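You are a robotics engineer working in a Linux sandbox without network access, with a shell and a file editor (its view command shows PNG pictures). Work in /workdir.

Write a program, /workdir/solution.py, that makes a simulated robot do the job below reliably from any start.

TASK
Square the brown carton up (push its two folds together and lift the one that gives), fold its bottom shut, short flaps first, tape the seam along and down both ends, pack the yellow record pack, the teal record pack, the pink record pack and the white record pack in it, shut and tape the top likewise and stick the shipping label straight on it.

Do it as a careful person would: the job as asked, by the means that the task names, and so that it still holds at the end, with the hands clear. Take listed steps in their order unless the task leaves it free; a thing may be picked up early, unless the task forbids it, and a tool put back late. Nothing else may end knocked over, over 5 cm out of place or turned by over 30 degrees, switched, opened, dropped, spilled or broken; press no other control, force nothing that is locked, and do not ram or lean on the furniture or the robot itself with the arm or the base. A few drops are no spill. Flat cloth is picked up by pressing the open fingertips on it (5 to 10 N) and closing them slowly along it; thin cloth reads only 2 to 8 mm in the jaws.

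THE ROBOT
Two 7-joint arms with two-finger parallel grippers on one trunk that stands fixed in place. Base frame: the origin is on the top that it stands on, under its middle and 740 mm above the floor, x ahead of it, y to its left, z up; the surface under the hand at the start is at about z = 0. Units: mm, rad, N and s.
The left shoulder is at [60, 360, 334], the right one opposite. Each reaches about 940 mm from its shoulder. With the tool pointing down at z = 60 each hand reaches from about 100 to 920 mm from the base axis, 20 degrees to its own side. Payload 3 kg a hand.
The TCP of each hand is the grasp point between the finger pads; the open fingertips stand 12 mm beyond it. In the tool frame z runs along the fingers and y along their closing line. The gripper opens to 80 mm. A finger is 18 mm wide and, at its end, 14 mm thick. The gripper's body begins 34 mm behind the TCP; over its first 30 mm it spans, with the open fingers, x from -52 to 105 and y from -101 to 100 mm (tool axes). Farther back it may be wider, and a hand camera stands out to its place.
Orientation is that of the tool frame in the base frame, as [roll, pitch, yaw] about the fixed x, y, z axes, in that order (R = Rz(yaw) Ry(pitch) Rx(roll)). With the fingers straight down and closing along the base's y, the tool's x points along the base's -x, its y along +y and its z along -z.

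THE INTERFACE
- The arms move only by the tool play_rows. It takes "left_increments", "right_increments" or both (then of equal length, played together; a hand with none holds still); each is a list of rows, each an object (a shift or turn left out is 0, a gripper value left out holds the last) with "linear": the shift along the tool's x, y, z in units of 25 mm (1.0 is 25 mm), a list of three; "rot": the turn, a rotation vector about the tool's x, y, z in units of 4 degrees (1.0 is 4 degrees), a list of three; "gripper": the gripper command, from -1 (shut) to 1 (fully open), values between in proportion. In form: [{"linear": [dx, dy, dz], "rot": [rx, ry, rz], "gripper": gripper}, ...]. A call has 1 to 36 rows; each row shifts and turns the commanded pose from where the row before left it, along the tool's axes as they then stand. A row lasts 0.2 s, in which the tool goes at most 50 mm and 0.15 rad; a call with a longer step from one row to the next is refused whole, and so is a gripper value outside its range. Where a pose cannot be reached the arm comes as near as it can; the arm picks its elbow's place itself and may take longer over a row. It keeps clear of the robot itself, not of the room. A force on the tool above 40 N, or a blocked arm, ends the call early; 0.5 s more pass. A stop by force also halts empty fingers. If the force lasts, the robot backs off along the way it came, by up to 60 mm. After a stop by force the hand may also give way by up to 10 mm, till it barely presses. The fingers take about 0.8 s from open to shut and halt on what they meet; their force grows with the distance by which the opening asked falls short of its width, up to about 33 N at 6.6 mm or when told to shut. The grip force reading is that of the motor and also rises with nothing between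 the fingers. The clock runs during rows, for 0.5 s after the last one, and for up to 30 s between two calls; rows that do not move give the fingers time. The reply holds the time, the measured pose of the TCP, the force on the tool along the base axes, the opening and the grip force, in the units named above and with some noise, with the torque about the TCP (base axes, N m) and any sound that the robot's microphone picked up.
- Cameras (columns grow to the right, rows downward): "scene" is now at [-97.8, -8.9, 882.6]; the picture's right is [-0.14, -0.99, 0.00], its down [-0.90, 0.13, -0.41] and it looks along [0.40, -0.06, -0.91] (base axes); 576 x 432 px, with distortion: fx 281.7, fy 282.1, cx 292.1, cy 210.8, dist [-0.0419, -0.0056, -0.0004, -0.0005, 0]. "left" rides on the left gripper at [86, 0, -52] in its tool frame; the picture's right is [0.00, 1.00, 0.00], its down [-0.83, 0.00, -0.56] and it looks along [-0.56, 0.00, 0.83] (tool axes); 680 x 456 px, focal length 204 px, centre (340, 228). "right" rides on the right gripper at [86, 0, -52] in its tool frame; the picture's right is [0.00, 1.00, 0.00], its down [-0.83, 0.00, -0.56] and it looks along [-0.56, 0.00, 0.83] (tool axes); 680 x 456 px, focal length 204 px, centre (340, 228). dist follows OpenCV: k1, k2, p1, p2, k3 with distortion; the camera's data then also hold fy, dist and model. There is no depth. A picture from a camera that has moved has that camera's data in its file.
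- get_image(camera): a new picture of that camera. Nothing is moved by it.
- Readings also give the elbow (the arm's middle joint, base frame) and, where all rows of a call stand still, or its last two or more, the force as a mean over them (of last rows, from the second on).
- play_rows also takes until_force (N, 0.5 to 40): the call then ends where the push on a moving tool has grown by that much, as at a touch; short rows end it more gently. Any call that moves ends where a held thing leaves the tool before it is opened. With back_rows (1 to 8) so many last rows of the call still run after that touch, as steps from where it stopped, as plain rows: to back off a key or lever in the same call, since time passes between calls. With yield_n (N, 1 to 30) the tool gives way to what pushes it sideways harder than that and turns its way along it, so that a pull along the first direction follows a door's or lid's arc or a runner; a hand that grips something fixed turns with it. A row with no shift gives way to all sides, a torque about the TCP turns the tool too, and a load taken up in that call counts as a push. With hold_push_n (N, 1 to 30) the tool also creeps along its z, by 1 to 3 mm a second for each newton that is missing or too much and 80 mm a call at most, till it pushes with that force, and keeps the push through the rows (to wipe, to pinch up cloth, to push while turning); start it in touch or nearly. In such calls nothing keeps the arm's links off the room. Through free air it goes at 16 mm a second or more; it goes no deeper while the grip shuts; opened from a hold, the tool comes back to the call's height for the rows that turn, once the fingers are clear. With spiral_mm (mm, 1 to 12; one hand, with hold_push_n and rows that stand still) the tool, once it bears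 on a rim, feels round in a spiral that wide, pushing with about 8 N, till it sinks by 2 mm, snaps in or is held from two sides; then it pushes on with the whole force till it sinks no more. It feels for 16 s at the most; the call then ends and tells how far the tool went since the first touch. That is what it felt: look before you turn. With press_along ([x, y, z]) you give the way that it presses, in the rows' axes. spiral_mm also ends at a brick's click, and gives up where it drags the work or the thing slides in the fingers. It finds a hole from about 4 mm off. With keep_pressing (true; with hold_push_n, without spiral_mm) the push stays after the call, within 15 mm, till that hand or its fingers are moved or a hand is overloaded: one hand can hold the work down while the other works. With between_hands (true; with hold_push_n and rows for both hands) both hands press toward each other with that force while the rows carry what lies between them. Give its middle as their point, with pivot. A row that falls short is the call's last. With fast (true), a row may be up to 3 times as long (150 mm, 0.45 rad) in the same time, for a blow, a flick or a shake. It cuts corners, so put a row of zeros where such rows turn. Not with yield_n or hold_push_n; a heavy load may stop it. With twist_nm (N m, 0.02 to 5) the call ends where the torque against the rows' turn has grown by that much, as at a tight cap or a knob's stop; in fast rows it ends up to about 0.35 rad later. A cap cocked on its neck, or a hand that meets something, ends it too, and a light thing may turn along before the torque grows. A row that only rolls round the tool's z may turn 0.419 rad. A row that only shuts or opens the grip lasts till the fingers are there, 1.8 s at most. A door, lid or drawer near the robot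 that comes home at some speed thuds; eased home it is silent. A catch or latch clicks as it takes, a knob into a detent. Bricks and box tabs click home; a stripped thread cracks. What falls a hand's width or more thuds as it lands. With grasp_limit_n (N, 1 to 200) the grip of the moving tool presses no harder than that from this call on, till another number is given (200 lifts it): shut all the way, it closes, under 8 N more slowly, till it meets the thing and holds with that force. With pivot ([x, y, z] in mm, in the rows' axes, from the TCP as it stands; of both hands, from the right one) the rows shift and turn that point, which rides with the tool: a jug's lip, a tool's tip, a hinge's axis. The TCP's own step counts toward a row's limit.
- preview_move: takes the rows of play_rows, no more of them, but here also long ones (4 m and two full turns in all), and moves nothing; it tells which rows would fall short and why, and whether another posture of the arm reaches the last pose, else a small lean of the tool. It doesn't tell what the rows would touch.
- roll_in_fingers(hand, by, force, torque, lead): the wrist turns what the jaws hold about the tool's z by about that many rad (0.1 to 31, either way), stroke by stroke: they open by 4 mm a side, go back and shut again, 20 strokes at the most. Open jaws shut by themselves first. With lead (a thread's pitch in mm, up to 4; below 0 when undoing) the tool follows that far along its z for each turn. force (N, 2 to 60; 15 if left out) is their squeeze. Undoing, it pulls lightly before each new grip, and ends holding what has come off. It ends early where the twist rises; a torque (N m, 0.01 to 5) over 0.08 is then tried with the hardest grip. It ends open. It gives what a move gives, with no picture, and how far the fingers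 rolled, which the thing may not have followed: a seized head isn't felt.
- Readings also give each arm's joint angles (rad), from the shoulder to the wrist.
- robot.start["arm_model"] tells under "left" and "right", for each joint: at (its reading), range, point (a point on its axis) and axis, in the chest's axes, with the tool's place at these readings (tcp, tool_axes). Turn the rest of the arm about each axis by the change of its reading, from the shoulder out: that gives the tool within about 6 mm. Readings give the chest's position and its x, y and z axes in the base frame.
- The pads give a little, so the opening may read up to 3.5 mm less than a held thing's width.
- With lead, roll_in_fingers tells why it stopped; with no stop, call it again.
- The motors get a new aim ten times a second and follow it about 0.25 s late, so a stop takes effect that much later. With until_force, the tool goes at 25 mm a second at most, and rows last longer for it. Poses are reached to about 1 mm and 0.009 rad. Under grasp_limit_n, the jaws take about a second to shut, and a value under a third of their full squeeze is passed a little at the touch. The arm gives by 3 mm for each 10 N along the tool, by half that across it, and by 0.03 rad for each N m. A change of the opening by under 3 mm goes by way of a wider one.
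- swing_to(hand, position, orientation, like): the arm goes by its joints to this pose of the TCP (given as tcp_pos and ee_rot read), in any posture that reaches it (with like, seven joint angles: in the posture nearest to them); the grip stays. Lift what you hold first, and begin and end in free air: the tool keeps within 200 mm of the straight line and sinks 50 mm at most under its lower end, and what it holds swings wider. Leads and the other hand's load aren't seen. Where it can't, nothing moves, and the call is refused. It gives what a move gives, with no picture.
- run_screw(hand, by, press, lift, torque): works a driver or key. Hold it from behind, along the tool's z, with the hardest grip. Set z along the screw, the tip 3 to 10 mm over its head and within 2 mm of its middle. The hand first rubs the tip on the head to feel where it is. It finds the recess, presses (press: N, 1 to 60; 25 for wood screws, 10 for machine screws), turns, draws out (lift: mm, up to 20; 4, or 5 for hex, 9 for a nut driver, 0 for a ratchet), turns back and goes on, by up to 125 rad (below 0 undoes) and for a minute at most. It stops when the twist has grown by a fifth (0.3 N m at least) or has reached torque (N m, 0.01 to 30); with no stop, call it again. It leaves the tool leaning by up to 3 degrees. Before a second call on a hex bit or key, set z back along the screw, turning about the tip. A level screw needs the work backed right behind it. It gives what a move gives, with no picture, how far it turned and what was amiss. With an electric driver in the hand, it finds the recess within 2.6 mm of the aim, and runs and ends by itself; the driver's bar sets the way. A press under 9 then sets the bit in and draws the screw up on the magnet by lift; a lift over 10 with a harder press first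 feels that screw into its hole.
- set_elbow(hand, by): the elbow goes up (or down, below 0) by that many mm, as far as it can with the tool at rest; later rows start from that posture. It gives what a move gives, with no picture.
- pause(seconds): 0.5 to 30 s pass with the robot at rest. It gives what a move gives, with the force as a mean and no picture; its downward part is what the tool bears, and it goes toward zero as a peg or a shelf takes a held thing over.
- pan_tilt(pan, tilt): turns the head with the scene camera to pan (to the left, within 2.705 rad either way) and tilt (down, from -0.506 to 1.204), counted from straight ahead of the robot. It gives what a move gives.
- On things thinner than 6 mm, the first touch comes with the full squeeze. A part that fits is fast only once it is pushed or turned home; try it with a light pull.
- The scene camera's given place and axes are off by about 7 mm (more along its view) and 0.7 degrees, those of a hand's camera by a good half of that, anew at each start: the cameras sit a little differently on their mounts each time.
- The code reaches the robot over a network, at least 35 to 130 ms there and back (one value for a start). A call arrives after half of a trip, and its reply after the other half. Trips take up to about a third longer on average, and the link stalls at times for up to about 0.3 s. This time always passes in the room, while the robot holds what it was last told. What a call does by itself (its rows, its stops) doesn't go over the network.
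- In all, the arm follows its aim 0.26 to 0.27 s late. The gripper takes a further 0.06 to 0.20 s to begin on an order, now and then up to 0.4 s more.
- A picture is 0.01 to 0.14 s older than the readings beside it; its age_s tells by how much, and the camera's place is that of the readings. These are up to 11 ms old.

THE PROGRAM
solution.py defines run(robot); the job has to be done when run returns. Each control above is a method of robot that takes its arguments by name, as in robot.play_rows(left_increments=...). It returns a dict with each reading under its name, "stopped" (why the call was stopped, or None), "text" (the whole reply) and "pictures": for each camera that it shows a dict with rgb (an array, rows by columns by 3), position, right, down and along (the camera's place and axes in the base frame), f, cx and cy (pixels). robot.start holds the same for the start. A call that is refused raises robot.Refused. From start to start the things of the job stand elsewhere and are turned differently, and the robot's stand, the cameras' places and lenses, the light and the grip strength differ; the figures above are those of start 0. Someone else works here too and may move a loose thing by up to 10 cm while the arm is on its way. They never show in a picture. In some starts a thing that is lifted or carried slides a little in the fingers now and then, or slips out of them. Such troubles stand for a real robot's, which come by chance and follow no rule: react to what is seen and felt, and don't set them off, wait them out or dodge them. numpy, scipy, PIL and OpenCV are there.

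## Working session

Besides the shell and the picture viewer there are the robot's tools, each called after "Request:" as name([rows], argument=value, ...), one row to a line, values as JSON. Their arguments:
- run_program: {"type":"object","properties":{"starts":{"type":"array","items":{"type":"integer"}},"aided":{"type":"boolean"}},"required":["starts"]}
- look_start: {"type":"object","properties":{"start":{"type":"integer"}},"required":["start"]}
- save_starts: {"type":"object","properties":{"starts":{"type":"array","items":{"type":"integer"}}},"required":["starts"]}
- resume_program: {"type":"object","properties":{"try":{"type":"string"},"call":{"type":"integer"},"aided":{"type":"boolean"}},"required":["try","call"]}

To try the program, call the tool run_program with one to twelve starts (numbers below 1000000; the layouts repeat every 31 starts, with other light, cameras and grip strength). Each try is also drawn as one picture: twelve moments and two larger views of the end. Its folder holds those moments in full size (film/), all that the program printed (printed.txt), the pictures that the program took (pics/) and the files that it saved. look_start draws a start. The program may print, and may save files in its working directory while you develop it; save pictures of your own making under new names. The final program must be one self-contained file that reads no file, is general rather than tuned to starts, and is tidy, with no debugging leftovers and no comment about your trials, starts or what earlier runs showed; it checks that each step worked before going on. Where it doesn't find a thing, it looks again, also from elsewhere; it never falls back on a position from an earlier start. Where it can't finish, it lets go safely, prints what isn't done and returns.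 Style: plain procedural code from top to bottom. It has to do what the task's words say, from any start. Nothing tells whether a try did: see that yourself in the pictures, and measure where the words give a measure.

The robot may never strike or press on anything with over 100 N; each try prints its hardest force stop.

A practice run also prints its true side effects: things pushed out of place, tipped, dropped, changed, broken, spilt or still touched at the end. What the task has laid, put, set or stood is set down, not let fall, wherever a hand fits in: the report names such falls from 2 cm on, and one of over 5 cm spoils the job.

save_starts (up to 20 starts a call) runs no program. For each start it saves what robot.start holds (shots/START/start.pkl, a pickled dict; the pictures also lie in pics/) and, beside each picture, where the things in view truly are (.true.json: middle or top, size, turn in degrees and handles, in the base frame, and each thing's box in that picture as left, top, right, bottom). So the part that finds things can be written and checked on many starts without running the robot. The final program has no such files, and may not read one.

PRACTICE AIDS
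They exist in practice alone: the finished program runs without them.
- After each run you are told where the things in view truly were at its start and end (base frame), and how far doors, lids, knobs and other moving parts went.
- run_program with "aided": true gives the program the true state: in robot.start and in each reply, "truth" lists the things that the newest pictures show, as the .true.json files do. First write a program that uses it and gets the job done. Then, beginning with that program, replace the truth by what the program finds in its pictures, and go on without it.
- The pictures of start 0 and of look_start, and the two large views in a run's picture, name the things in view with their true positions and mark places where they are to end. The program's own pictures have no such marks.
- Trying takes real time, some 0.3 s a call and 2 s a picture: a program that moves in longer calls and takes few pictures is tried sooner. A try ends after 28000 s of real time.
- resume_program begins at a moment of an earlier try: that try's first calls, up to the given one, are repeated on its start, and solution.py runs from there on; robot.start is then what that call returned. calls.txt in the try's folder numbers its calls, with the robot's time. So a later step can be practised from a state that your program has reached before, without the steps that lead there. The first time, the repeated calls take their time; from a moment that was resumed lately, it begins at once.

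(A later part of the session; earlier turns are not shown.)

Request:
run_program(starts=[56,35,41,46,48,45,32,38], aided=true)

```text
start 56: the program ran to its end; ended at 1055 s after 528 calls; force stops 0; side effects: ds label is still touched; picture: runs/066_start56/film.png
truly, at the start (base frame, mm): brown carton middle [214.0, -90.0, 2.0], turned -90.0 degrees; yellow record pack middle [139.0, 155.0, 92.0], turned -88.0 degrees; brown carton inside top [117.0, -90.0, 94.0], turned -90.0 degrees; teal record pack middle [219.0, 159.0, 92.0], turned -91.0 degrees; pink record pack middle [299.0, 155.0, 92.0], turned -90.0 degrees; white record pack middle [379.0, 159.0, 92.0], turned -92.0 degrees; shipping label middle [324.0, -470.0, 75.0], turned -90.0 degrees; leaflet middle [540.0, -180.0, 133.0], turned -90.0 degrees; brown carton left top flap middle [359.0, -75.0, 9.0], turned to 0.0 degrees (shut 90.0, open 0.0); brown carton front top flap middle [363.0, -90.0, 2.0], turned to 0.0 degrees (shut 90.0, open 0.0); brown carton back top flap middle [363.0, -270.0, 12.0], turned to 0.0 degrees (shut 90.0, open 0.0)
truly, at the end (base frame, mm): shipping label middle [90.0, 916.0, 258.0], turned -130.0 degrees; guide pillar middle [129.0, -1100.0, 53.0], turned 90.0 degrees; guide pillar middle [129.0, -1160.0, 53.0], turned 90.0 degrees; red tape gun middle [158.0, -598.0, 29.0], turned -2.0 degrees; centre pin middle [129.0, -1220.0, 42.0], turned 90.0 degrees; setting board middle [104.0, -1200.0, 17.0], turned -90.0 degrees
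truly, parts that move: brown carton left top flap turns from 90 (shut) to 0 (open) degrees: 0 at the start, 0 to 90.9 on the way, 89.9 at the end; brown carton front top flap turns from 90 (shut) to 0 (open) degrees: 0 at the start, -127.9 to 90.3 on the way, 90.2 at the end; brown carton back top flap turns from 90 (shut) to 0 (open) degrees: 0 at the start, -128.8 to 90.3 on the way, 90.2 at the end; brown carton back wall turns from 90 (shut) to 0 (open) degrees: 178 at the start, 46.6 to 178 on the way, 90.1 at the end; brown carton left wall turns from 90 (shut) to 0 (open) degrees: 2 at the start, 2 to 133.4 on the way, 89.9 at the end; brown carton left bottom flap turns from 90 (shut) to 0 (open) degrees: 0 at the start, 0 to 92.8 on the way, 89.7 at the end; brown carton back bottom flap turns from 90 (shut) to 0 (open) degrees: 0 at the start, 0 to 90.1 on the way, 90 at the end; brown carton front bottom flap turns from 90 (shut) to 0 (open) degrees: 0 at the start, 0 to 90.1 on the way, 90 at the end
Trouble in sticking the label on: stopped in row 9 (left hand): the arm was blocked (arm near the other arm); the commanded pose is now the measured one
Trouble in sticking the label on: the right arm does not get into its posture
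Trouble in sticking the label on: the feeder is not seen
Not done: sticking the label on; checking the label

start 35: the program ran to its end; ended at 272 s after 131 calls; force stops 0; side effects: none; picture: runs/066_start35/film.png
truly, at the start (base frame, mm): yellow record pack middle [137.0, 183.0, 92.0], turned -95.0 degrees; brown carton inside top [103.0, -119.0, 94.0], turned -81.0 degrees; teal record pack middle [203.0, 141.0, 92.0], turned -96.0 degrees; pink record pack middle [292.0, 175.0, 92.0], turned -77.0 degrees; white record pack middle [425.0, 173.0, 92.0], turned -72.0 degrees; shipping label middle [279.0, -447.0, 75.0], turned -104.0 degrees; leaflet middle [546.0, -234.0, 133.0], turned -92.0 degrees; brown carton back top flap middle [375.0, -256.0, 12.0], turned to 0.0 degrees (shut 90.0, open 0.0); label feeder middle [304.0, -453.0, 38.0], turned -104.0 degrees
truly, at the end (base frame, mm): yellow record pack middle [137.0, 183.0, 92.0], turned -95.0 degrees; brown carton inside top [103.0, -119.0, 94.0], turned -81.0 degrees; teal record pack middle [489.0, -511.0, 86.0], turned 98.0 degrees; pink record pack middle [458.0, -751.0, 92.0], turned -90.0 degrees; white record pack middle [518.0, -752.0, 92.0], turned -90.0 degrees; shipping label middle [279.0, -447.0, 75.0], turned -104.0 degrees; guide pillar middle [129.0, -1100.0, 53.0], turned 90.0 degrees; guide pillar middle [129.0, -1160.0, 53.0], turned 90.0 degrees; red tape gun middle [216.0, -628.0, 29.0], turned 12.0 degrees; centre pin middle [129.0, -1220.0, 42.0], turned 90.0 degrees; setting board middle [104.0, -1200.0, 17.0], turned -90.0 degrees
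truly, parts that move: brown carton back top flap turns from 90 (shut) to 0 (open) degrees: 0 at the start, 0 to 0 on the way, 0 at the end; brown carton left top flap turns from 90 (shut) to 0 (open) degrees: 0 at the start, 0 to 0 on the way, 0 at the end; brown carton front top flap turns from 90 (shut) to 0 (open) degrees: 0 at the start, 0 to 0 on the way, 0 at the end; brown carton back wall turns from 90 (shut) to 0 (open) degrees: 178 at the start, 178 to 178 on the way, 178 at the end; brown carton left wall turns from 90 (shut) to 0 (open) degrees: 2 at the start, 2 to 2 on the way, 2 at the end; brown carton back bottom flap turns from 90 (shut) to 0 (open) degrees: 0 at the start, 0 to 0 on the way, 0 at the end; brown carton left bottom flap turns from 90 (shut) to 0 (open) degrees: 0 at the start, 0 to 0 on the way, 0 at the end; brown carton front bottom flap turns from 90 (shut) to 0 (open) degrees: 0 at the start, 0 to 0 on the way, 0 at the end
Trouble in standing the teal pack aside: the teal is not seen
Trouble in standing the teal pack aside: the teal is nowhere to be seen
Trouble in standing the teal pack aside: the teal is nowhere to be seen
Not done: standing the teal pack aside; standing the yellow pack aside; squaring the carton up; standing it up; shutting and taping the bottom; laying the tape gun down; turning the carton over; opening the top; packing the yellow pack; checking it; packing the teal pack; checking it; packing the pink pack; checking it; packing the white pack; checking it; shutting and taping the top; putting the tape gun back; sticking the label on; checking the label

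start 41: the program ran to its end; ended at 1108 s after 536 calls; force stops 2, the hardest at 46 N; side effects: none; picture: runs/066_start41/film.png
truly, at the start (base frame, mm): yellow record pack middle [110.0, 154.0, 92.0], turned -97.0 degrees; brown carton inside top [138.0, -131.0, 94.0], turned -92.0 degrees; teal record pack middle [173.0, 174.0, 92.0], turned -89.0 degrees; pink record pack middle [325.0, 153.0, 92.0], turned -91.0 degrees; white record pack middle [417.0, 177.0, 92.0], turned -80.0 degrees; shipping label middle [391.0, -492.0, 75.0], turned -75.0 degrees; leaflet middle [539.0, -156.0, 133.0], turned -91.0 degrees; brown carton back top flap middle [378.0, -319.0, 12.0], turned to 0.0 degrees (shut 90.0, open 0.0); brown carton left top flap middle [380.0, -124.0, 9.0], turned to 0.0 degrees (shut 90.0, open 0.0); brown carton front top flap middle [384.0, -139.0, 2.0], turned to 0.0 degrees (shut 90.0, open 0.0)
truly, at the end (base frame, mm): shipping label middle [270.0, 84.0, 210.0], turned 172.0 degrees; guide pillar middle [129.0, -1100.0, 53.0], turned 90.0 degrees; guide pillar middle [129.0, -1160.0, 53.0], turned 90.0 degrees; centre pin middle [129.0, -1220.0, 42.0], turned 90.0 degrees; setting board middle [104.0, -1200.0, 17.0], turned -90.0 degrees; red tape gun middle [162.0, -579.0, 29.0], turned 14.0 degrees
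truly, parts that move: brown carton back top flap turns from 90 (shut) to 0 (open) degrees: 0 at the start, -128.1 to 90.3 on the way, 90 at the end; brown carton left top flap turns from 90 (shut) to 0 (open) degrees: 0 at the start, 0 to 90.2 on the way, 89.7 at the end; brown carton front top flap turns from 90 (shut) to 0 (open) degrees: 0 at the start, -128.8 to 90.3 on the way, 90 at the end; brown carton left wall turns from 90 (shut) to 0 (open) degrees: 2 at the start, 2 to 133.1 on the way, 89.9 at the end; brown carton back wall turns from 90 (shut) to 0 (open) degrees: 178 at the start, 46.9 to 178 on the way, 90.1 at the end; brown carton left bottom flap turns from 90 (shut) to 0 (open) degrees: 0 at the start, 0 to 93.9 on the way, 89.7 at the end; brown carton front bottom flap turns from 90 (shut) to 0 (open) degrees: 0 at the start, -1.5 to 90 on the way, 89.9 at the end; brown carton back bottom flap turns from 90 (shut) to 0 (open) degrees: 0 at the start, -1.5 to 90.1 on the way, 90 at the end
Trouble in standing the white pack aside: the white is not seen
Trouble in standing the white pack aside: the white is not seen

start 46: the program ran to its end; ended at 1041 s after 471 calls; force stops 0; side effects: ds label is still touched; picture: runs/066_start46/film.png
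truly, at the start (base frame, mm): yellow record pack middle [124.0, 167.0, 92.0], turned -89.0 degrees; brown carton inside top [70.0, -128.0, 94.0], turned -89.0 degrees; teal record pack middle [227.0, 192.0, 92.0], turned -101.0 degrees; pink record pack middle [303.0, 196.0, 92.0], turned -93.0 degrees; white record pack middle [418.0, 179.0, 92.0], turned -106.0 degrees; shipping label middle [371.0, -508.0, 75.0], turned -75.0 degrees; leaflet middle [543.0, -182.0, 133.0], turned -91.0 degrees; brown carton back top flap middle [319.0, -303.0, 12.0], turned to 0.0 degrees (shut 90.0, open 0.0); brown carton left top flap middle [311.0, -108.0, 9.0], turned to 0.0 degrees (shut 90.0, open 0.0); brown carton front top flap middle [315.0, -123.0, 2.0], turned to 0.0 degrees (shut 90.0, open 0.0)
truly, at the end (base frame, mm): shipping label middle [96.0, 921.0, 253.0], turned -87.0 degrees; guide pillar middle [129.0, -1100.0, 53.0], turned 90.0 degrees; guide pillar middle [129.0, -1160.0, 53.0], turned 90.0 degrees; red tape gun middle [138.0, -607.0, 29.0], turned -20.0 degrees; centre pin middle [129.0, -1220.0, 42.0], turned 90.0 degrees; setting board middle [104.0, -1200.0, 17.0], turned -90.0 degrees
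truly, parts that move: brown carton back top flap turns from 90 (shut) to 0 (open) degrees: 0 at the start, -128.5 to 90.2 on the way, 90.1 at the end; brown carton left top flap turns from 90 (shut) to 0 (open) degrees: 0 at the start, 0 to 90.7 on the way, 89.9 at the end; brown carton front top flap turns from 90 (shut) to 0 (open) degrees: 0 at the start, -127.7 to 90.3 on the way, 90.1 at the end; brown carton left wall turns from 90 (shut) to 0 (open) degrees: 2 at the start, 2 to 133.8 on the way, 89.9 at the end; brown carton back wall turns from 90 (shut) to 0 (open) degrees: 178 at the start, 46.2 to 178 on the way, 90.1 at the end; brown carton left bottom flap turns from 90 (shut) to 0 (open) degrees: 0 at the start, 0 to 93.6 on the way, 89.7 at the end; brown carton front bottom flap turns from 90 (shut) to 0 (open) degrees: 0 at the start, -0.3 to 90.2 on the way, 90 at the end; brown carton right wall turns from 90 (shut) to 0 (open) degrees: 2 at the start, 2 to 133.8 on the way, 89.9 at the end
Trouble in sticking the label on: stopped in row 4 (left hand): the arm was blocked (arm near the robot's body); the commanded pose is now the measured one
Trouble in sticking the label on: the label has not come along
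Trouble in sticking the label on: the feeder is not seen
Not done: sticking the label on; checking the label

start 48: the program ran to its end; ended at 1132 s after 543 calls; force stops 13, the hardest at 52 N; side effects: none; picture: runs/066_start48/film.png
truly, at the start (base frame, mm): yellow record pack middle [132.0, 170.0, 92.0], turned -100.0 degrees; brown carton inside top [94.0, -104.0, 94.0], turned -79.0 degrees; teal record pack middle [248.0, 198.0, 92.0], turned -90.0 degrees; pink record pack middle [311.0, 177.0, 92.0], turned -98.0 degrees; white record pack middle [415.0, 133.0, 92.0], turned -121.0 degrees; shipping label middle [373.0, -508.0, 75.0], turned -90.0 degrees; leaflet middle [535.0, -206.0, 133.0], turned -93.0 degrees; label feeder middle [399.0, -508.0, 38.0], turned -90.0 degrees; brown carton back top flap middle [370.0, -234.0, 12.0], turned to -0.1 degrees (shut 90.0, open 0.0); brown carton left top flap middle [329.0, -43.0, 9.0], turned to 0.0 degrees (shut 90.0, open 0.0); brown carton front top flap middle [336.0, -57.0, 2.0], turned to 0.0 degrees (shut 90.0, open 0.0)
truly, at the end (base frame, mm): shipping label middle [280.0, 88.0, 210.0], turned 172.0 degrees; guide pillar middle [129.0, -1100.0, 53.0], turned 90.0 degrees; guide pillar middle [129.0, -1160.0, 53.0], turned 90.0 degrees; red tape gun middle [151.0, -645.0, 29.0], turned -8.0 degrees; centre pin middle [129.0, -1220.0, 42.0], turned 90.0 degrees; setting board middle [104.0, -1200.0, 17.0], turned -90.0 degrees
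truly, parts that move: brown carton back top flap turns from 90 (shut) to 0 (open) degrees: -0.1 at the start, -128.8 to 90.3 on the way, 89.9 at the end; brown carton left top flap turns from 90 (shut) to 0 (open) degrees: 0 at the start, 0 to 90.5 on the way, 89.7 at the end; brown carton front top flap turns from 90 (shut) to 0 (open) degrees: 0 at the start, -128.1 to 90.3 on the way, 89.9 at the end; brown carton back wall turns from 90 (shut) to 0 (open) degrees: 178 at the start, 46.2 to 178 on the way, 90.1 at the end; brown carton left wall turns from 90 (shut) to 0 (open) degrees: 2 at the start, 2 to 133.8 on the way, 89.9 at the end; brown carton back bottom flap turns from 90 (shut) to 0 (open) degrees: 0 at the start, -1.5 to 90.1 on the way, 90 at the end; brown carton left bottom flap turns from 90 (shut) to 0 (open) degrees: 0 at the start, 0 to 93.7 on the way, 89.7 at the end; brown carton front bottom flap turns from 90 (shut) to 0 (open) degrees: 0 at the start, -1.5 to 90.1 on the way, 90 at the end
Trouble in sticking the label on: the fingertips do not slide on
Trouble in sticking the label on: the fingertips do not slide on

start 45: the program ran to its end; ended at 990 s after 452 calls; force stops 0; side effects: none; picture: runs/066_start45/film.png
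truly, at the start (base frame, mm): yellow record pack middle [107.0, 128.0, 92.0], turned -63.0 degrees; brown carton inside top [108.0, -85.0, 94.0], turned -101.0 degrees; teal record pack middle [213.0, 179.0, 92.0], turned -95.0 degrees; pink record pack middle [305.0, 201.0, 92.0], turned -86.0 degrees; white record pack middle [423.0, 179.0, 92.0], turned -83.0 degrees; shipping label middle [359.0, -489.0, 75.0], turned -81.0 degrees; leaflet middle [542.0, -182.0, 133.0], turned -91.0 degrees; brown carton left top flap middle [349.0, -117.0, 9.0], turned to 0.0 degrees (shut 90.0, open 0.0); brown carton front top flap middle [350.0, -133.0, 2.0], turned to 0.0 degrees (shut 90.0, open 0.0); brown carton back top flap middle [315.0, -309.0, 12.0], turned to 0.0 degrees (shut 90.0, open 0.0); label feeder middle [384.0, -485.0, 38.0], turned -81.0 degrees; brown carton left wall middle [206.0, -89.0, 9.0], turned to 2.0 degrees (shut 90.0, open 0.0); brown carton back wall middle [169.0, -280.0, 12.0], turned to 178.0 degrees (shut 90.0, open 0.0)
truly, at the end (base frame, mm): shipping label middle [359.0, -489.0, 75.0], turned -81.0 degrees; guide pillar middle [129.0, -1100.0, 53.0], turned 90.0 degrees; guide pillar middle [129.0, -1160.0, 53.0], turned 90.0 degrees; centre pin middle [129.0, -1220.0, 42.0], turned 90.0 degrees; setting board middle [104.0, -1200.0, 17.0], turned -90.0 degrees; red tape gun middle [146.0, -566.0, 29.0], turned 8.0 degrees
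truly, parts that move: brown carton left top flap turns from 90 (shut) to 0 (open) degrees: 0 at the start, 0 to 90 on the way, 89.9 at the end; brown carton front top flap turns from 90 (shut) to 0 (open) degrees: 0 at the start, -128 to 90.3 on the way, 90.2 at the end; brown carton back top flap turns from 90 (shut) to 0 (open) degrees: 0 at the start, -128.2 to 90.3 on the way, 90.2 at the end; brown carton left wall turns from 90 (shut) to 0 (open) degrees: 2 at the start, 2 to 133.6 on the way, 89.9 at the end; brown carton back wall turns from 90 (shut) to 0 (open) degrees: 178 at the start, 46.4 to 178 on the way, 90.1 at the end; brown carton left bottom flap turns from 90 (shut) to 0 (open) degrees: 0 at the start, 0 to 93.4 on the way, 89.7 at the end; brown carton front bottom flap turns from 90 (shut) to 0 (open) degrees: 0 at the start, -1 to 90.3 on the way, 90 at the end; brown carton right top flap turns from 90 (shut) to 0 (open) degrees: -0 at the start, -0 to 90 on the way, 89.9 at the end
Trouble in sticking the label on: stopped in row 4 (left hand): the arm was blocked (arm near the robot's body); the commanded pose is now the measured one
Trouble in sticking the label on: stopped in row 3 (left hand): the arm was blocked (arm near the robot's body); the commanded pose is now the measured one
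Trouble in sticking the label on: stopped in row 4 (left hand): the arm was blocked (arm near the robot's body); the commanded pose is now the measured one
Not done: sticking the label on; checking the label

start 32: the program ran to its end; ended at 1052 s after 481 calls; force stops 0; side effects: none; picture: runs/066_start32/film.png
truly, at the start (base frame, mm): yellow record pack middle [120.0, 104.0, 92.0], turned -96.0 degrees; brown carton inside top [91.0, -180.0, 94.0], turned -76.0 degrees; teal record pack middle [202.0, 82.0, 92.0], turned -103.0 degrees; pink record pack middle [310.0, 154.0, 92.0], turned -82.0 degrees; white record pack middle [430.0, 108.0, 92.0], turned -99.0 degrees; shipping label middle [374.0, -548.0, 75.0], turned -119.0 degrees; label feeder middle [397.0, -561.0, 38.0], turned -119.0 degrees; leaflet middle [538.0, -239.0, 133.0], turned -87.0 degrees; brown carton back top flap middle [373.0, -297.0, 12.0], turned to 0.0 degrees (shut 90.0, open 0.0); brown carton back wall middle [228.0, -332.0, 12.0], turned to 178.0 degrees (shut 90.0, open 0.0)
truly, at the end (base frame, mm): brown carton middle [400.0, 41.0, 105.0], turned -90.0 degrees; shipping label middle [264.0, 42.0, 210.0], turned 177.0 degrees; guide pillar middle [129.0, -1150.0, 53.0], turned 90.0 degrees; red tape gun middle [143.0, -627.0, 29.0], turned -3.0 degrees; guide pillar middle [129.0, -1210.0, 53.0], turned 90.0 degrees
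truly, parts that move: brown carton back top flap turns from 90 (shut) to 0 (open) degrees: 0 at the start, -128.3 to 90.3 on the way, 90 at the end; brown carton back wall turns from 90 (shut) to 0 (open) degrees: 178 at the start, 46.5 to 178 on the way, 90.1 at the end; brown carton left top flap turns from 90 (shut) to 0 (open) degrees: 0 at the start, 0 to 90.5 on the way, 89.7 at the end; brown carton front top flap turns from 90 (shut) to 0 (open) degrees: 0 at the start, -127.1 to 90.3 on the way, 90 at the end; brown carton left wall turns from 90 (shut) to 0 (open) degrees: 2 at the start, 2 to 133.5 on the way, 89.9 at the end; brown carton left bottom flap turns from 90 (shut) to 0 (open) degrees: 0 at the start, 0 to 93.4 on the way, 89.7 at the end; brown carton front bottom flap turns from 90 (shut) to 0 (open) degrees: 0 at the start, 0 to 90.3 on the way, 90 at the end; brown carton back bottom flap turns from 90 (shut) to 0 (open) degrees: 0 at the start, 0 to 90.3 on the way, 90 at the end

start 38: the program ran to its end; ended at 294 s after 152 calls; force stops 0; side effects: none; picture: runs/066_start38/film.png
truly, at the start (base frame, mm): brown carton middle [164.0, -90.0, 2.0], turned -90.0 degrees; yellow record pack middle [89.0, 155.0, 92.0], turned -88.0 degrees; brown carton inside top [67.0, -90.0, 94.0], turned -90.0 degrees; teal record pack middle [169.0, 159.0, 92.0], turned -91.0 degrees; pink record pack middle [249.0, 155.0, 92.0], turned -89.0 degrees; white record pack middle [329.0, 159.0, 92.0], turned -92.0 degrees; shipping label middle [274.0, -470.0, 75.0], turned -90.0 degrees; leaflet middle [490.0, -180.0, 133.0], turned -90.0 degrees; brown carton back top flap middle [313.0, -270.0, 12.0], turned to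 0.0 degrees (shut 90.0, open 0.0); brown carton left top flap middle [309.0, -75.0, 9.0], turned to 0.0 degrees (shut 90.0, open 0.0); brown carton front top flap middle [313.0, -90.0, 2.0], turned to 0.0 degrees (shut 90.0, open 0.0); label feeder middle [300.0, -470.0, 38.0], turned -90.0 degrees
truly, at the end (base frame, mm): brown carton middle [372.0, 394.0, 2.0], turned -92.0 degrees; yellow record pack middle [468.0, -530.0, 92.0], turned -90.0 degrees; teal record pack middle [348.0, -743.0, 92.0], turned 90.0 degrees; pink record pack middle [408.0, -750.0, 92.0], turned -90.0 degrees; white record pack middle [467.0, -748.0, 92.0], turned 90.0 degrees; shipping label middle [274.0, -470.0, 75.0], turned -90.0 degrees; guide pillar middle [79.0, -1100.0, 53.0], turned 90.0 degrees; guide pillar middle [79.0, -1160.0, 53.0], turned 90.0 degrees; red tape gun middle [108.0, -598.0, 29.0], turned -2.0 degrees; centre pin middle [79.0, -1220.0, 42.0], turned 90.0 degrees; setting board middle [54.0, -1200.0, 17.0], turned -90.0 degrees; nickel stamper middle [249.0, -1210.0, 51.0], turned 90.0 degrees
truly, parts that move: brown carton back top flap turns from 90 (shut) to 0 (open) degrees: 0 at the start, 0 to 0 on the way, 0 at the end; brown carton left top flap turns from 90 (shut) to 0 (open) degrees: 0 at the start, 0 to 0.3 on the way, 0.2 at the end; brown carton front top flap turns from 90 (shut) to 0 (open) degrees: 0 at the start, 0 to 0.1 on the way, 0 at the end; brown carton back wall turns from 90 (shut) to 0 (open) degrees: 178 at the start, 46.8 to 178 on the way, 98.9 at the end; brown carton left wall turns from 90 (shut) to 0 (open) degrees: 2 at the start, 2 to 133.2 on the way, 81.1 at the end; brown carton back bottom flap turns from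 90 (shut) to 0 (open) degrees: 0 at the start, 0 to 0 on the way, 0 at the end; brown carton left bottom flap turns from 90 (shut) to 0 (open) degrees: 0 at the start, 0 to 0 on the way, 0 at the end; brown carton front bottom flap turns from 90 (shut) to 0 (open) degrees: 0 at the start, 0 to 0.3 on the way, 0.3 at the end
Trouble in standing it up: no posture of the arms reaches there
Trouble in standing it up: no posture of the arms reaches there
Trouble in standing it up: no posture of the arms reaches there
Not done: standing it up; shutting and taping the bottom; laying the tape gun down; turning the carton over; opening the top; packing the yellow pack; checking it; packing the teal pack; checking it; packing the pink pack; checking it; packing the white pack; checking it; shutting and taping the top; putting the tape gun back; sticking the label on; checking the label
```

```bash
cd /workdir; cat /tmp/all.txt; echo; tail -32 runs/066_start35/log.txt | cut -c1-200
```

```text
0 t575 cpu40 shut/hop_both:c7.74 STOP 19 no posture of the arms reaches there | splay:r-leaflet=6
1 t829 cpu153 shut/hop_both:c2.41 | shut.over:r-leaflet=-1 shut.hold:r-leaflet=-1 shut.fold_far:r-leaflet=3 shut.out:r-leaflet=-2 shut.brace:r-leaflet=-1 shut.rise:r-leaflet=-2 shut.change:r-leaflet=2
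2 t810 cpu137 shut/hop_both:c0.83 | shut.over:r-leaflet=3 shut.hold:r-leaflet=6
3 t826 cpu77 | shut.over:r-leaflet=5 shut.hold:r-leaflet=5 shut.out:r-leaflet=5 shut.brace:r-leaflet=6 shut.rise:r-leaflet=5
4 t803 cpu79 | survey:r-wall=4 park.teal:load-leaflet=0 stow.teal:load-leaflet=2
6 t838 cpu61 | survey:r-wall=6 shut.over:r-leaflet=4 shut.hold:r-leaflet=4 shut.out:r-leaflet=4 shut.brace:r-leaflet=5 shut.rise:r-leaflet=4
7 t173 cpu10 square/hop_both:c1.76 stand_up/carry/hop_both:c524.63 STOP 6 no posture of the arms reaches there | square:r-leaflet=-1
8 t832 cpu69 shut/hop_both:c1.16 | shut.over:r-leaflet=1 shut.hold:r-leaflet=2 shut.out:r-leaflet=2 shut.brace:r-leaflet=3 shut.rise:r-leaflet=2
9 t841 cpu93 | shut.over:r-leaflet=4 shut.hold:r-leaflet=4 shut.out:r-leaflet=4 shut.brace:r-leaflet=5 shut.rise:r-leaflet=4
11 t554 cpu58 shut/hop_both:c7.00 STOP 19 no posture of the arms reaches there |
12 t567 cpu41 shut/hop_both:c8.44 STOP 19 no posture of the arms reaches there | survey:r-wall=4 park.yellow:load-leaflet=-13 stow.yellow:load-leaflet=-8
13 t850 cpu48 | survey:l-wall=-4 stick_label:l-leaflet=5
14 t833 cpu232 put_gun_back/hop:c0.82 tape/take_gun/hop:c1.61 put_gun_back/hop:c0.82 | put_gun_back:limr=4 tape:limr=-2
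16 t743 cpu73 shut/hop_both:c1.06 stick_label/take_label/hop:cinf STOP 21 no posture of the arms reaches there | shut.over:r-leaflet=1 shut.hold:r-leaflet=1 shut.fold_far:r-leaflet=6 shut.out:r-leaflet=1 shut.brace:r-leaflet=2 shut.rise:r-leaflet=1 shut.change
18 t838 cpu80 tape/take_gun/hop:c0.93 | tape:r-gun=2 shut.over:r-leaflet=6 shut.hold:r-leaflet=6 shut.out:r-leaflet=6 shut.rise:r-leaflet=6
19 t838 cpu61 shut/hop_both:c1.98 | shut.over:r-leaflet=0 shut.hold:r-leaflet=1 shut.fold_far:r-leaflet=6 shut.out:r-leaflet=1 shut.brace:r-leaflet=2 shut.rise:r-leaflet=1 shut.change:r-leaflet=5
20 t838 cpu73 shut/hop_both:c2.15 stick_label/take_label/hop:c1.61 | shut.over:r-leaflet=-1 shut.hold:r-leaflet=-1 shut.fold_far:r-leaflet=3 shut.out:r-leaflet=-1 shut.brace:r-leaflet=0 shut.rise:r-leaflet=-1 shut.change:r-leaflet=2 stick_label:r-leaflet=-1
21 t559 cpu70 shut/hop_both:c4.50 STOP 19 no posture of the arms reaches there |
22 t839 cpu93 | shut.over:r-leaflet=6
23 t855 cpu73 | shut.over:r-leaflet=6 shut.hold:r-leaflet=6 shut.out:r-leaflet=6 shut.rise:r-leaflet=6
24 t841 cpu50 | turn_over:r-feeder=5 splay:r-feeder=5

#57 130 park.teal/stand_pack/feel r(517,-534,189) F(-3,-1,-2) w37  touch 
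#58 132 park.teal/stand_pack/let_go r(517,-536,189) F(0,0,0) w44   
#59 133 park.teal/stand_pack r(520,-536,258) F(0,-1,0) w44 TEAL(489,-511,86 y98)  
    see#60 teal [ 518. -627.] 79 sh15 [ -0. -91. -11.]
PRINT Trouble in standing the teal pack aside: the teal is not seen
#61 136 retreat r(523,-539,337) F(0,0,0) w44   
#62 138 retreat l(130,952,375) F(0,-1,0) w80   
    see#69 teal [ 518. -627.] 79 sh16 [  0. -92. -11.]
    see#72 teal [ 502. -508.] -83 sh24 [ 202. -328.    7.]
    see#75 teal [ 453. -517.] -84 sh18 [ 153. -337.    6.]
    see#78 teal [ 484. -646.] -65 sh17 [ 184. -466.   25.]
    see#81 teal [ 452. -517.] -83 sh29 [ 152. -337.    7.]
    see#84 teal [ 518. -510.] -83 sh15 [66.  7.  0.]
    see#87 teal [ 452. -517.] -83 sh18 [ 152. -337.    7.]
    see#90 teal [ 502. -508.] -82 sh24 [ 202. -328.    8.]
    see#93 teal [ 481. -643.] -66 sh17 [ 181. -463.   24.]
    see#96 teal [ 453. -519.] -83 sh27 [ 152. -339.    7.]
    see#99 teal [ 517. -479.] -43 sh16 [ 217. -300.   47.]
PRINT Trouble in standing the teal pack aside: the teal is nowhere to be seen
#100 210 retreat r(368,219,391) F(0,0,1) w44   
#101 213 retreat l(130,952,376) F(0,-1,0) w80   
    see#108 teal [ 477. -499.] -54 sh15 [25. 17. 28.]
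    see#111 teal [ 451. -519.] -83 sh19 [ 150. -339.    7.]
    see#114 teal [ 502. -508.] -83 sh24 [ 202. -328.    7.]
    see#117 teal [ 487. -647.] -63 sh19 [ 187. -467.   27.]
    see#120 teal [ 454. -524.] -83 sh28 [ 154. -345.    7.]
    see#123 teal [ 518. -467.] -36 sh16 [ 218. -287.   54.]
PRINT Trouble in standing the teal pack aside: the teal is nowhere to be seen
#124 258 retreat r(368,220,390) F(0,0,0) w44   
#125 260 retreat l(130,952,375) F(0,0,0) w80   
PRINT Not done: standing the teal pack aside; standing the yellow pack aside; squaring the carton up; standing it up; shutting and taping the bottom; laying the tape gun down; turning the carton over;
END cpu 101
```

```bash
cd /workdir; head -45 runs/066_start41/log.txt | cut -c1-180
```

```text
    see#3 table [ 300. -176.] 0 sh25 [0. 4. 0.]
#6 7 survey/from_above/hop bw=178  
    see#10 leaflet [ 516. -153.] -91 sh54 [216.  26.  -1.]
    see#10 gun [ 161. -579.] 14 sh50 [-139. -398.   14.]
    see#10 carton [ 230. -224.] -92 sh31 [-70. -44.  -2.]
    see#10 yellow [107. 157.] -97 sh32 [-192.  337.   -7.]
    see#10 teal [170. 177.] -90 sh33 [-130.  357.    0.]
    see#10 pink [323. 154.] -91 sh54 [ 24. 334.  -1.]
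    see#10 feeder [ 389. -491.] -165 sh55 [  89. -311.   15.]
    see#10 white [416. 178.] -80 sh40 [116. 358.  10.]
    see#10 table [ 297. -178.] 0 sh28 [-3.  2.  0.]
    see#14 white [418. 177.] -80 sh41 [ 2. -1.  0.]
#15 48 park.white/take_pack r(418,176,213) F(0,-1,0) w48   
    see#16 white [418. 177.] -80 sh41 [ 1. -0. -0.]
#17 50 park.white/take_pack r(419,176,172) F(0,0,0) w48   
#18 51 park.white/take_pack/grasp r(420,176,173) F(0,0,0) w32   
#19 54 park.white r(400,-124,399) F(0,1,-4) w32   
#20 59 park.white r(517,-749,206) F(0,0,-6) w32   
    see#21 white [ 517. -754.] -90 sh15 [-6. -1. -7.]
PRINT Trouble in standing the white pack aside: the white is not seen
#22 63 retreat r(516,-749,390) F(-1,0,-6) w32   
#23 65 retreat l(130,951,375) F(-1,-1,-1) w80   
#29 75 retreat r(418,173,202) F(0,0,-5) w32   
    see#30 white [418. 173.] -80 sh20 [-0. -1. -1.]
#31 77 retreat/stand_pack r(416,175,182) F(0,0,-6) w32   
#32 79 retreat/stand_pack/feel r(419,175,173) F(0,0,-5) w32  touch 
#33 81 retreat/stand_pack/let_go r(418,176,173) F(0,0,-1) w44   
#34 82 retreat/stand_pack r(418,172,241) F(0,0,-1) w44   
    see#35 white [419. 177.] -80 sh42 [1. 0. 0.]
    see#44 white [419. 176.] -79 sh39 [ 0. -1.  0.]
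#45 102 park.white/take_pack r(417,176,212) F(0,0,0) w48   
    see#46 white [419. 177.] -79 sh41 [0. 1. 0.]
#47 104 park.white/take_pack r(419,176,173) F(-1,0,0) w48   
#48 105 park.white/take_pack/grasp r(419,176,173) F(0,0,0) w32   
#49 109 park.white r(402,-123,401) F(0,0,-6) w31   
#50 115 park.white r(516,-749,202) F(0,0,-5) w31   
    see#51 white [ 516. -762.] -90 sh15 [-7. 12. -8.]
PRINT Trouble in standing the white pack aside: the white is not seen
#52 118 retreat r(518,-748,390) F(-1,-1,-5) w31   
#53 120 retreat l(132,952,376) F(0,0,1) w80   
#59 132 retreat r(419,177,205) F(0,0,-6) w31   
    see#60 white [422. 166.] -79 sh19 [12.  5. -7.]
#61 133 retreat/stand_pack r(418,187,180) F(0,-1,1) w31   
#62 134 retreat/stand_pack/feel r(417,187,180) F(1,-1,-6) w31  touch 
#63 136 retreat/stand_pack/let_go r(417,188,180) F(0,0,-1) w43   
```

```bash
cd /workdir; grep -n "park.teal" -A1 runs/066_start35/log.txt | cut -c1-160 | head -24; sed -n 46,70p runs/066_start41/log.txt | cut -c1-160; cd dev; cat show.py; python3 show.py 3 0.6 066_start35 55 60 72
```

```text
39:#49 114 park.teal/take_pack r(203,140,212) F(1,0,-1) w48   
40-    see#50 teal [202. 141.] -96 sh72 [ 0.  0. -0.]
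41:#51 116 park.teal/take_pack r(202,140,172) F(0,0,0) w48   
42:#52 117 park.teal/take_pack/grasp r(202,140,172) F(0,0,0) w31   
43:#53 121 park.teal r(400,-119,400) F(0,0,-5) w31   
44:#54 127 park.teal r(517,-534,202) F(-7,-2,0) w38 LEAFLET(553,-234,133 y-90)  
45-    see#55 teal [ 517. -534.] 91 sh23 [-1.  1. -4.]
46:#56 128 park.teal/stand_pack r(518,-534,188) F(-5,1,6) w37   
47:#57 130 park.teal/stand_pack/feel r(517,-534,189) F(-3,-1,-2) w37  touch 
48:#58 132 park.teal/stand_pack/let_go r(517,-536,189) F(0,0,0) w44   
49:#59 133 park.teal/stand_pack r(520,-536,258) F(0,-1,0) w44 TEAL(489,-511,86 y98)  
50-    see#60 teal [ 518. -627.] 79 sh15 [ -0. -91. -11.]
#64 137 retreat/stand_pack r(418,186,251) F(1,0,0) w43   
    see#65 white [419. 179.] -79 sh41 [0. 2. 0.]
    see#74 white [420. 178.] -79 sh41 [ 0. -1.  0.]
#75 160 park.white/take_pack r(418,179,211) F(0,0,-1) w48   
    see#76 white [420. 179.] -79 sh41 [ 0.  0. -0.]
#77 162 park.white/take_pack r(420,178,171) F(1,0,0) w48   
#78 164 park.white/take_pack/grasp r(420,178,171) F(0,0,0) w31   
#79 167 park.white r(399,-124,398) F(0,0,-6) w31   
#80 172 park.white r(519,-749,203) F(-2,0,-5) w31   
    see#81 white [ 519. -749.] -90 sh17 [-0. -0.  0.]
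#82 173 park.white/stand_pack r(518,-749,183) F(0,0,-6) w31   
#83 176 park.white/stand_pack/feel r(519,-748,171) F(0,0,-4) w31  touch 
#84 177 park.white/stand_pack/let_go r(519,-748,171) F(0,0,-1) w44   
#85 178 park.white/stand_pack r(519,-748,242) F(0,0,0) w44 WHITE(519,-748,92 y-90)  
    see#86 white [ 520. -748.] -90 sh40 [2. 0. 0.]
    see#91 pink [325. 152.] -90 sh64 [ 2. -2.  0.]
#92 190 park.pink/take_pack r(326,150,210) F(0,0,-1) w48   
    see#93 pink [325. 152.] -90 sh69 [ 0.  1. -0.]
#94 192 park.pink/take_pack r(324,151,173) F(0,1,0) w48   
#95 193 park.pink/take_pack/grasp r(325,151,173) F(0,0,0) w32   
#96 196 park.pink r(398,-122,401) F(1,0,-6) w32   
#97 201 park.pink r(459,-751,204) F(0,1,-6) w32   
    see#98 pink [ 459. -750.] -90 sh46 [1. 0. 0.]
#99 202 park.pink/stand_pack r(458,-751,184) F(0,0,-6) w32   
#100 205 park.pink/stand_pack/feel r(457,-750,172) F(0,0,-6) w32  touch 
import sys; from rec import *
cols, sc = int(sys.argv[1]), float(sys.argv[2]); ims = []
for a in sys.argv[3:]:
    if 'start' in a: run = a; continue
    d = load(f'/workdir/runs/{run}/rec_{int(a):03d}.pkl'); im = np.zeros((456, 680, 3), 'u1'); r = d['pic']['rgb'][:, :, ::-1]; im[:r.shape[0], :r.shape[1]] = r
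    im = cv2.resize(im, None, fx=sc, fy=sc, interpolation=cv2.INTER_AREA if sc < 1 else cv2.INTER_CUBIC); cv2.putText(im, a + d['cam'][0] + ' ' + d['tag'], (3, 12), 0, .4, (255, 0, 0)); ims.append(im)
ims += [ims[0] * 0] * (-len(ims) % cols); cv2.imwrite('/tmp/m.png', np.vstack([np.hstack(ims[k:k + cols]) for k in range(0, len(ims), cols)]))
```

View /tmp/m.png

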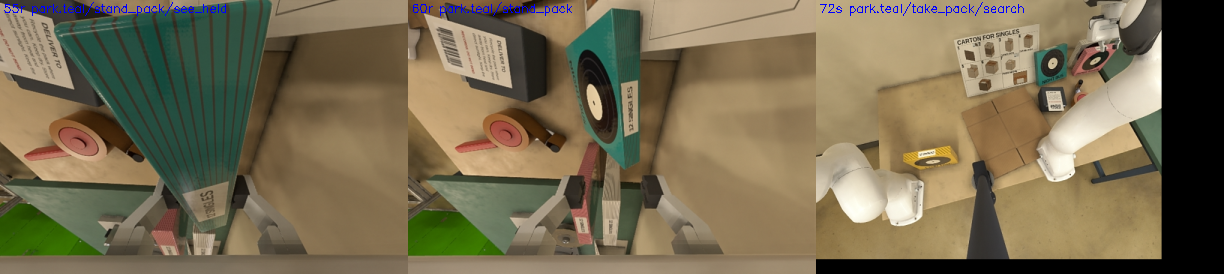

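```bash
cd /workdir; for s in 32 41; do echo == $s; awk '/take_label|feeder/&&NR>100{f=1} f' runs/066_start$s/log.txt | cut -c1-170 | sed 's/stick_label/SL/'; done
```

```text
== 32
    see#431 feeder [ 375. -548.] 151 sh49 [ 1. -0.  0.]
#432 957 SL/take_label r(364,-470,84) F(-1,1,0) w46   
    see#433 feeder [ 375. -547.] 150 sh45 [ 0.  1. -0.]
#434 958 SL/take_label r(364,-469,84) F(0,0,0) w46   
#435 959 SL/take_label/settle r(365,-469,83) F(1,1,0) w46   
#436 961 SL/take_label r(350,-496,72) F(0,0,-1) w46   
#437 962 SL/take_label r(349,-497,91) F(-3,-4,0) w0   
#438 965 SL/take_label r(352,-495,182) F(0,0,-1) w0   
    share#439 white 0.51
  COST 0.75 SL/hop_both
    see#450 carton [308.  48.] -92 sh39 [-1. -2. -0.  0. 90. 91. 91.]
#451 986 SL l(190,-16,285) F(0,0,0) w0 r(286,96,317) F(0,0,0) w0   
#452 991 SL r(287,96,233) F(0,0,0) w0   
    see#455 label [262.  49.] 89 sh46 [ 1. -1.  1.  3.  0. -5.]
#456 996 SL l(236,8,231) F(0,0,0) w0   
#457 999 SL/feel l(235,7,225) F(0,0,1) w0  touch 
#458 1000 SL/slide l(235,8,225) F(1,2,6) w0   
#459 1002 SL/slide l(236,36,225) F(0,-4,5) w0   
#460 1004 SL/slide l(244,29,225) F(-3,2,5) w0   
#461 1005 SL r(288,96,240) F(0,-1,0) w14   
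#462 1009 SL r(323,145,251) F(0,0,0) w14   
#463 1010 SL r(398,142,328) F(-1,1,0) w14   
#464 1012 SL/slide l(236,6,225) F(0,2,5) w0   
#465 1016 SL/slide l(239,97,225) F(0,-4,6) w0   
#466 1018 SL/slide l(256,99,225) F(-3,1,5) w0   
#467 1021 SL/slide l(254,5,225) F(0,2,4) w0   
#468 1023 SL/slide l(270,5,225) F(-3,0,4) w0   
#469 1027 SL/slide l(276,95,225) F(0,-3,5) w0   
#470 1029 SL/slide l(292,98,225) F(-3,1,5) w0   
#471 1032 SL/slide l(289,4,225) F(0,2,4) w0   
#472 1033 SL l(289,5,312) F(0,0,-1) w0   
    see#480 carton [308.  41.] -90 sh36 [ 0. -7.  2. -0. 90. 91. 91.]
    see#480 label [264.  42.] 87 sh44 [ 2.  1. -3.  0. -0. -0.]
END cpu 131
== 41
  COST 0.56 SL/take_label/hop
#482 1020 SL/take_label/hop   {'MISSED': [0.0, -0.0, -0.2, -0.0, -0.4, 0.0, 0.5]}
    see#485 feeder [ 391. -492.] -165 sh44 [ 2. -0.  0.]
#486 1026 SL/take_label l(327,-444,84) F(-1,-1,-1) w46   
    see#487 feeder [ 391. -491.] -165 sh50 [0. 1. 0.]
#488 1027 SL/take_label l(329,-443,84) F(0,0,0) w46   
#489 1028 SL/take_label/settle l(329,-442,83) F(0,0,0) w46   
#490 1029 SL/take_label l(336,-472,73) F(0,0,0) w46   
#491 1031 SL/take_label l(338,-471,92) F(0,0,0) w0   
#492 1033 SL/take_label l(337,-471,183) F(0,0,0) w0   
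    share#493 white 0.37
    see#501 carton [309.  54.] -94 sh35 [-2. -3. -0.  0. 90. 90. 90.]
#502 1051 SL l(289,102,317) F(0,0,0) w0 r(190,-5,285) F(0,0,0) w0   
#503 1055 SL l(290,103,234) F(0,0,0) w0   
    see#506 label [264.  57.] 88 sh49 [  2.  -0.   2.   7.   0. -10.]
#507 1060 SL r(235,16,232) F(0,0,0) w0   
#508 1063 SL/feel r(235,16,225) F(0,1,0) w0  touch 
#509 1064 SL/slide r(235,16,225) F(0,-1,5) w0   
#510 1066 SL/slide r(236,45,225) F(0,-3,6) w0   
#511 1067 SL/slide r(244,36,225) F(-2,2,5) w0   
#512 1068 SL l(291,102,238) F(0,0,0) w14   
#513 1072 SL l(328,150,251) F(0,0,0) w14   
#514 1074 SL l(353,269,328) F(0,0,0) w14   
#515 1075 SL/slide r(235,14,225) F(0,3,5) w0   
#516 1079 SL/slide r(241,107,225) F(-1,-2,5) w0   
#517 1081 SL/slide r(260,105,225) F(-3,0,4) w0   
#518 1084 SL/slide r(252,14,224) F(0,4,5) w0   
#519 1086 SL/slide r(269,11,225) F(-4,0,4) w0   
#520 1087 SL/slide r(271,30,225) F(0,-1,2) w0  STOP stopped in row 5 (right hand): the force on the tool passed its limit at 40 N (the readings are from after th
#521 1091 SL/slide r(277,104,225) F(0,-2,4) w0   
#522 1092 SL/slide r(295,103,225) F(-3,-1,5) w0   
#523 1096 SL/slide r(289,12,225) F(0,3,5) w0   
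#524 1097 SL r(288,5,314) F(-1,0,0) w0   
    see#532 carton [313.  76.] -99 sh34 [ 3. 22. -5. -0. 90. 90. 90.]
    see#532 label [270.  83.] 82 sh41 [ 4. -1.  1.  0. -0. -0.]
END cpu 138
```

```bash
cd /workdir; for s in 56 46 45; do echo == $s; awk '/take_label|feeder/&&NR>100{f=1} f' runs/066_start$s/log.txt | cut -c1-170 | sed 's/stick_label/SL/' | awk '/PRINT/{n++} n<1' | tail -7; done; echo == 48;  awk '/stick_label\/feel/{f=1} f' runs/066_start48/log.txt | cut -c1-150 | sed 's/stick_label/SL/' | head -14
```

```text
== 56
#439 950 SL/take_label l(277,-407,82) F(0,0,1) w46   
    see#440 feeder [ 325. -470.] -180 sh35 [ 0.  1. -0.]
#441 952 SL/take_label l(278,-406,83) F(-1,0,0) w46   
#442 953 SL/take_label/settle l(277,-408,85) F(0,0,0) w46   
#443 954 SL/take_label l(278,-440,73) F(0,0,1) w46   
#444 956 SL/take_label l(278,-439,93) F(0,0,0) w0   
#445 959 SL/take_label l(278,-439,173) F(0,0,1) w0  STOP stopped in row 9 (left hand): the arm was blocked (arm near the other arm); the commanded pose is now th
== 46
  COST 0.60 SL/take_label/hop
    see#416 feeder [ 371. -506.] -164 sh46 [-1.  1.  1.]
#417 941 SL/take_label l(309,-458,84) F(0,0,-1) w46   
    see#418 feeder [ 371. -505.] -164 sh50 [-0.  1.  0.]
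#419 943 SL/take_label l(308,-457,84) F(0,1,0) w46   
#420 944 SL/take_label/settle l(308,-458,83) F(0,0,-1) w46   
#421 946 SL/take_label l(312,-475,76) F(-1,0,0) w46  STOP stopped in row 4 (left hand): the arm was blocked (arm near the robot's body); the commanded pose is no
== 45
  COST 0.55 SL/take_label/hop
    see#404 feeder [ 360. -490.] -170 sh34 [ 3. -2.  1.]
#405 904 SL/take_label l(302,-429,109) F(0,0,0) w46  STOP stopped in row 4 (left hand): the arm was blocked (arm near the robot's body); the commanded pose is no
== 48
#458 978 SL/feel r(241,16,225) F(0,0,-1) w0  touch 
#459 980 SL/slide r(241,16,225) F(0,-1,5) w0   
#460 981 SL/slide r(241,18,225) F(0,0,0) w1  STOP stopped in row 3 (right hand): the force on the tool passed its limit at 40 N (the readings
#461 982 SL/slide r(241,23,225) F(-1,0,1) w0  STOP stopped in row 3 (right hand): the force on the tool passed its limit at 40 N (the reading
#462 983 SL/slide r(242,32,225) F(-1,0,1) w0  STOP stopped in row 4 (right hand): the force on the tool passed its limit at 40 N (the reading
#463 984 SL/slide r(242,34,225) F(-1,1,0) w0  STOP stopped in row 2 (right hand): the force on the tool passed its limit at 40 N (the reading
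PRINT Trouble in sticking the label on: the fingertips do not slide on
#464 986 retreat r(228,24,301) F(1,0,0) w0   
#465 988 retreat l(316,102,308) F(0,-1,0) w0   
    see#471 carton [317.  56.] -94 sh39 [ 1.  2.  0. -0. 90. 90. 90.]
#475 1012 SL/hop_both   {'MISSED': [-0.3, 0.2, 0.2, 0.0, 0.7, -0.0, -0.5]}
    see#479 carton [317.  54.] -94 sh38 [-1. -2. -0.  0. 90. 91. 90.]
#480 1017 SL l(296,103,318) F(0,0,0) w0 r(198,-5,285) F(0,0,0) w0   
#481 1021 SL l(296,102,234) F(0,0,0) w0   
```

```bash
cd /workdir; ls runs/066_start48 | tail -6 | tr '\n' ' '; tail -14 runs/066_start48/log.txt | cut -c1-130; cd dev; python3 show.py 3 0.75 066_start32 473 474 480 066_start41 525 526 532
```

```text
rec_512.pkl rec_536.pkl rec_537.pkl rec_541.pkl rec_542.pkl solution.py #523 1096 stick_label/slide r(242,15,225) F(2,3,6) w0   
#524 1100 stick_label/slide r(247,105,225) F(-1,-2,5) w0   
#525 1101 stick_label/slide r(267,106,225) F(-2,-1,4) w0   
#526 1105 stick_label/slide r(261,15,225) F(0,3,4) w0   
#527 1107 stick_label/slide r(275,11,225) F(-4,0,4) w0   
#528 1108 stick_label/slide r(278,27,225) F(0,0,1) w0  STOP stopped in row 4 (right hand): the force on the tool passed its limit 
#529 1110 stick_label/slide r(279,50,225) F(0,-2,2) w0  STOP stopped in row 6 (right hand): the force on the tool passed its limit
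#530 1112 stick_label/slide r(284,104,226) F(-2,-2,5) w0   
#531 1114 stick_label/slide r(303,102,225) F(-2,-1,5) w0   
#532 1118 stick_label/slide r(296,12,225) F(1,3,4) w0   
#533 1119 stick_label r(297,11,313) F(0,0,0) w0   
    see#541 carton [322.  78.] -100 sh37 [ 5. 24. -5. -0. 90. 91. 91.]
    see#541 label [280.  88.] 82 sh44 [ 5.  2.  1.  0.  0. -0.]
END cpu 140Traceback (most recent call last):
  File "/workdir/dev/show.py", line 5, in <module>
    d = load(f'/workdir/runs/{run}/rec_{int(a):03d}.pkl'); im = np.zeros((456, 680, 3), 'u1'); r = d['pic']['rgb'][:, :, ::-1]; im[:r.shape[0], :r.shape[1]] = r
  File "/workdir/dev/rec.py", line 3, in load
    d = pickle.load(open(f, 'rb')); p = d['pic']; p['rgb'] = cv2.imdecode(p['rgb'], 1); d['file'] = f
                    ~~~~^^^^^^^^^
FileNotFoundError: [Errno 2] No such file or directory: '/workdir/runs/066_start32/rec_473.pkl'
```

View /tmp/m.png

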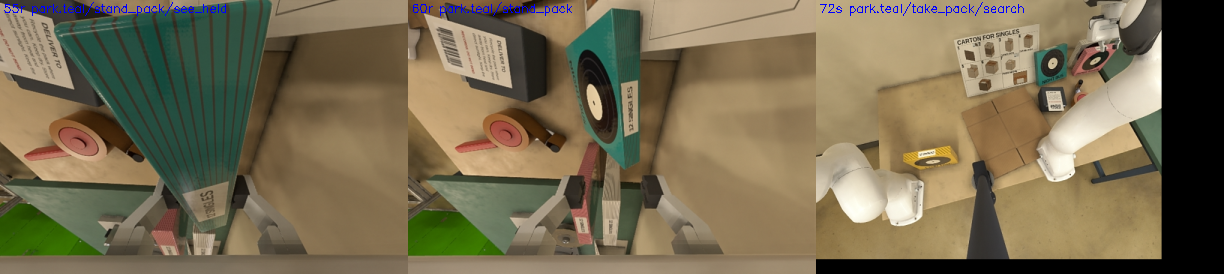

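```bash
cd /workdir/dev; sed -i "s#    d = load(f'/workdir/runs/{run}/rec_{int(a):03d}.pkl');#    import glob; f = min(glob.glob(f'/workdir/runs/{run}/rec_*.pkl'), key=lambda f: abs(int(f[-7:-4]) - int(a) - .1)); a = f[-7:-4]; d = load(f);#" show.py; ls ../runs/066_start32 | tail -5 | tr '\n' ' '; ls ../runs/066_start41 | tail -5| tr '\n' ' '; python3 show.py 3 0.7 066_start32 475 480 066_start41 528 066_start48 537 541 066_start41 21
```

```text
rec_476.pkl rec_477.pkl rec_480.pkl rec_481.pkl solution.py rec_527.pkl rec_528.pkl rec_532.pkl rec_533.pkl solution.py 
```

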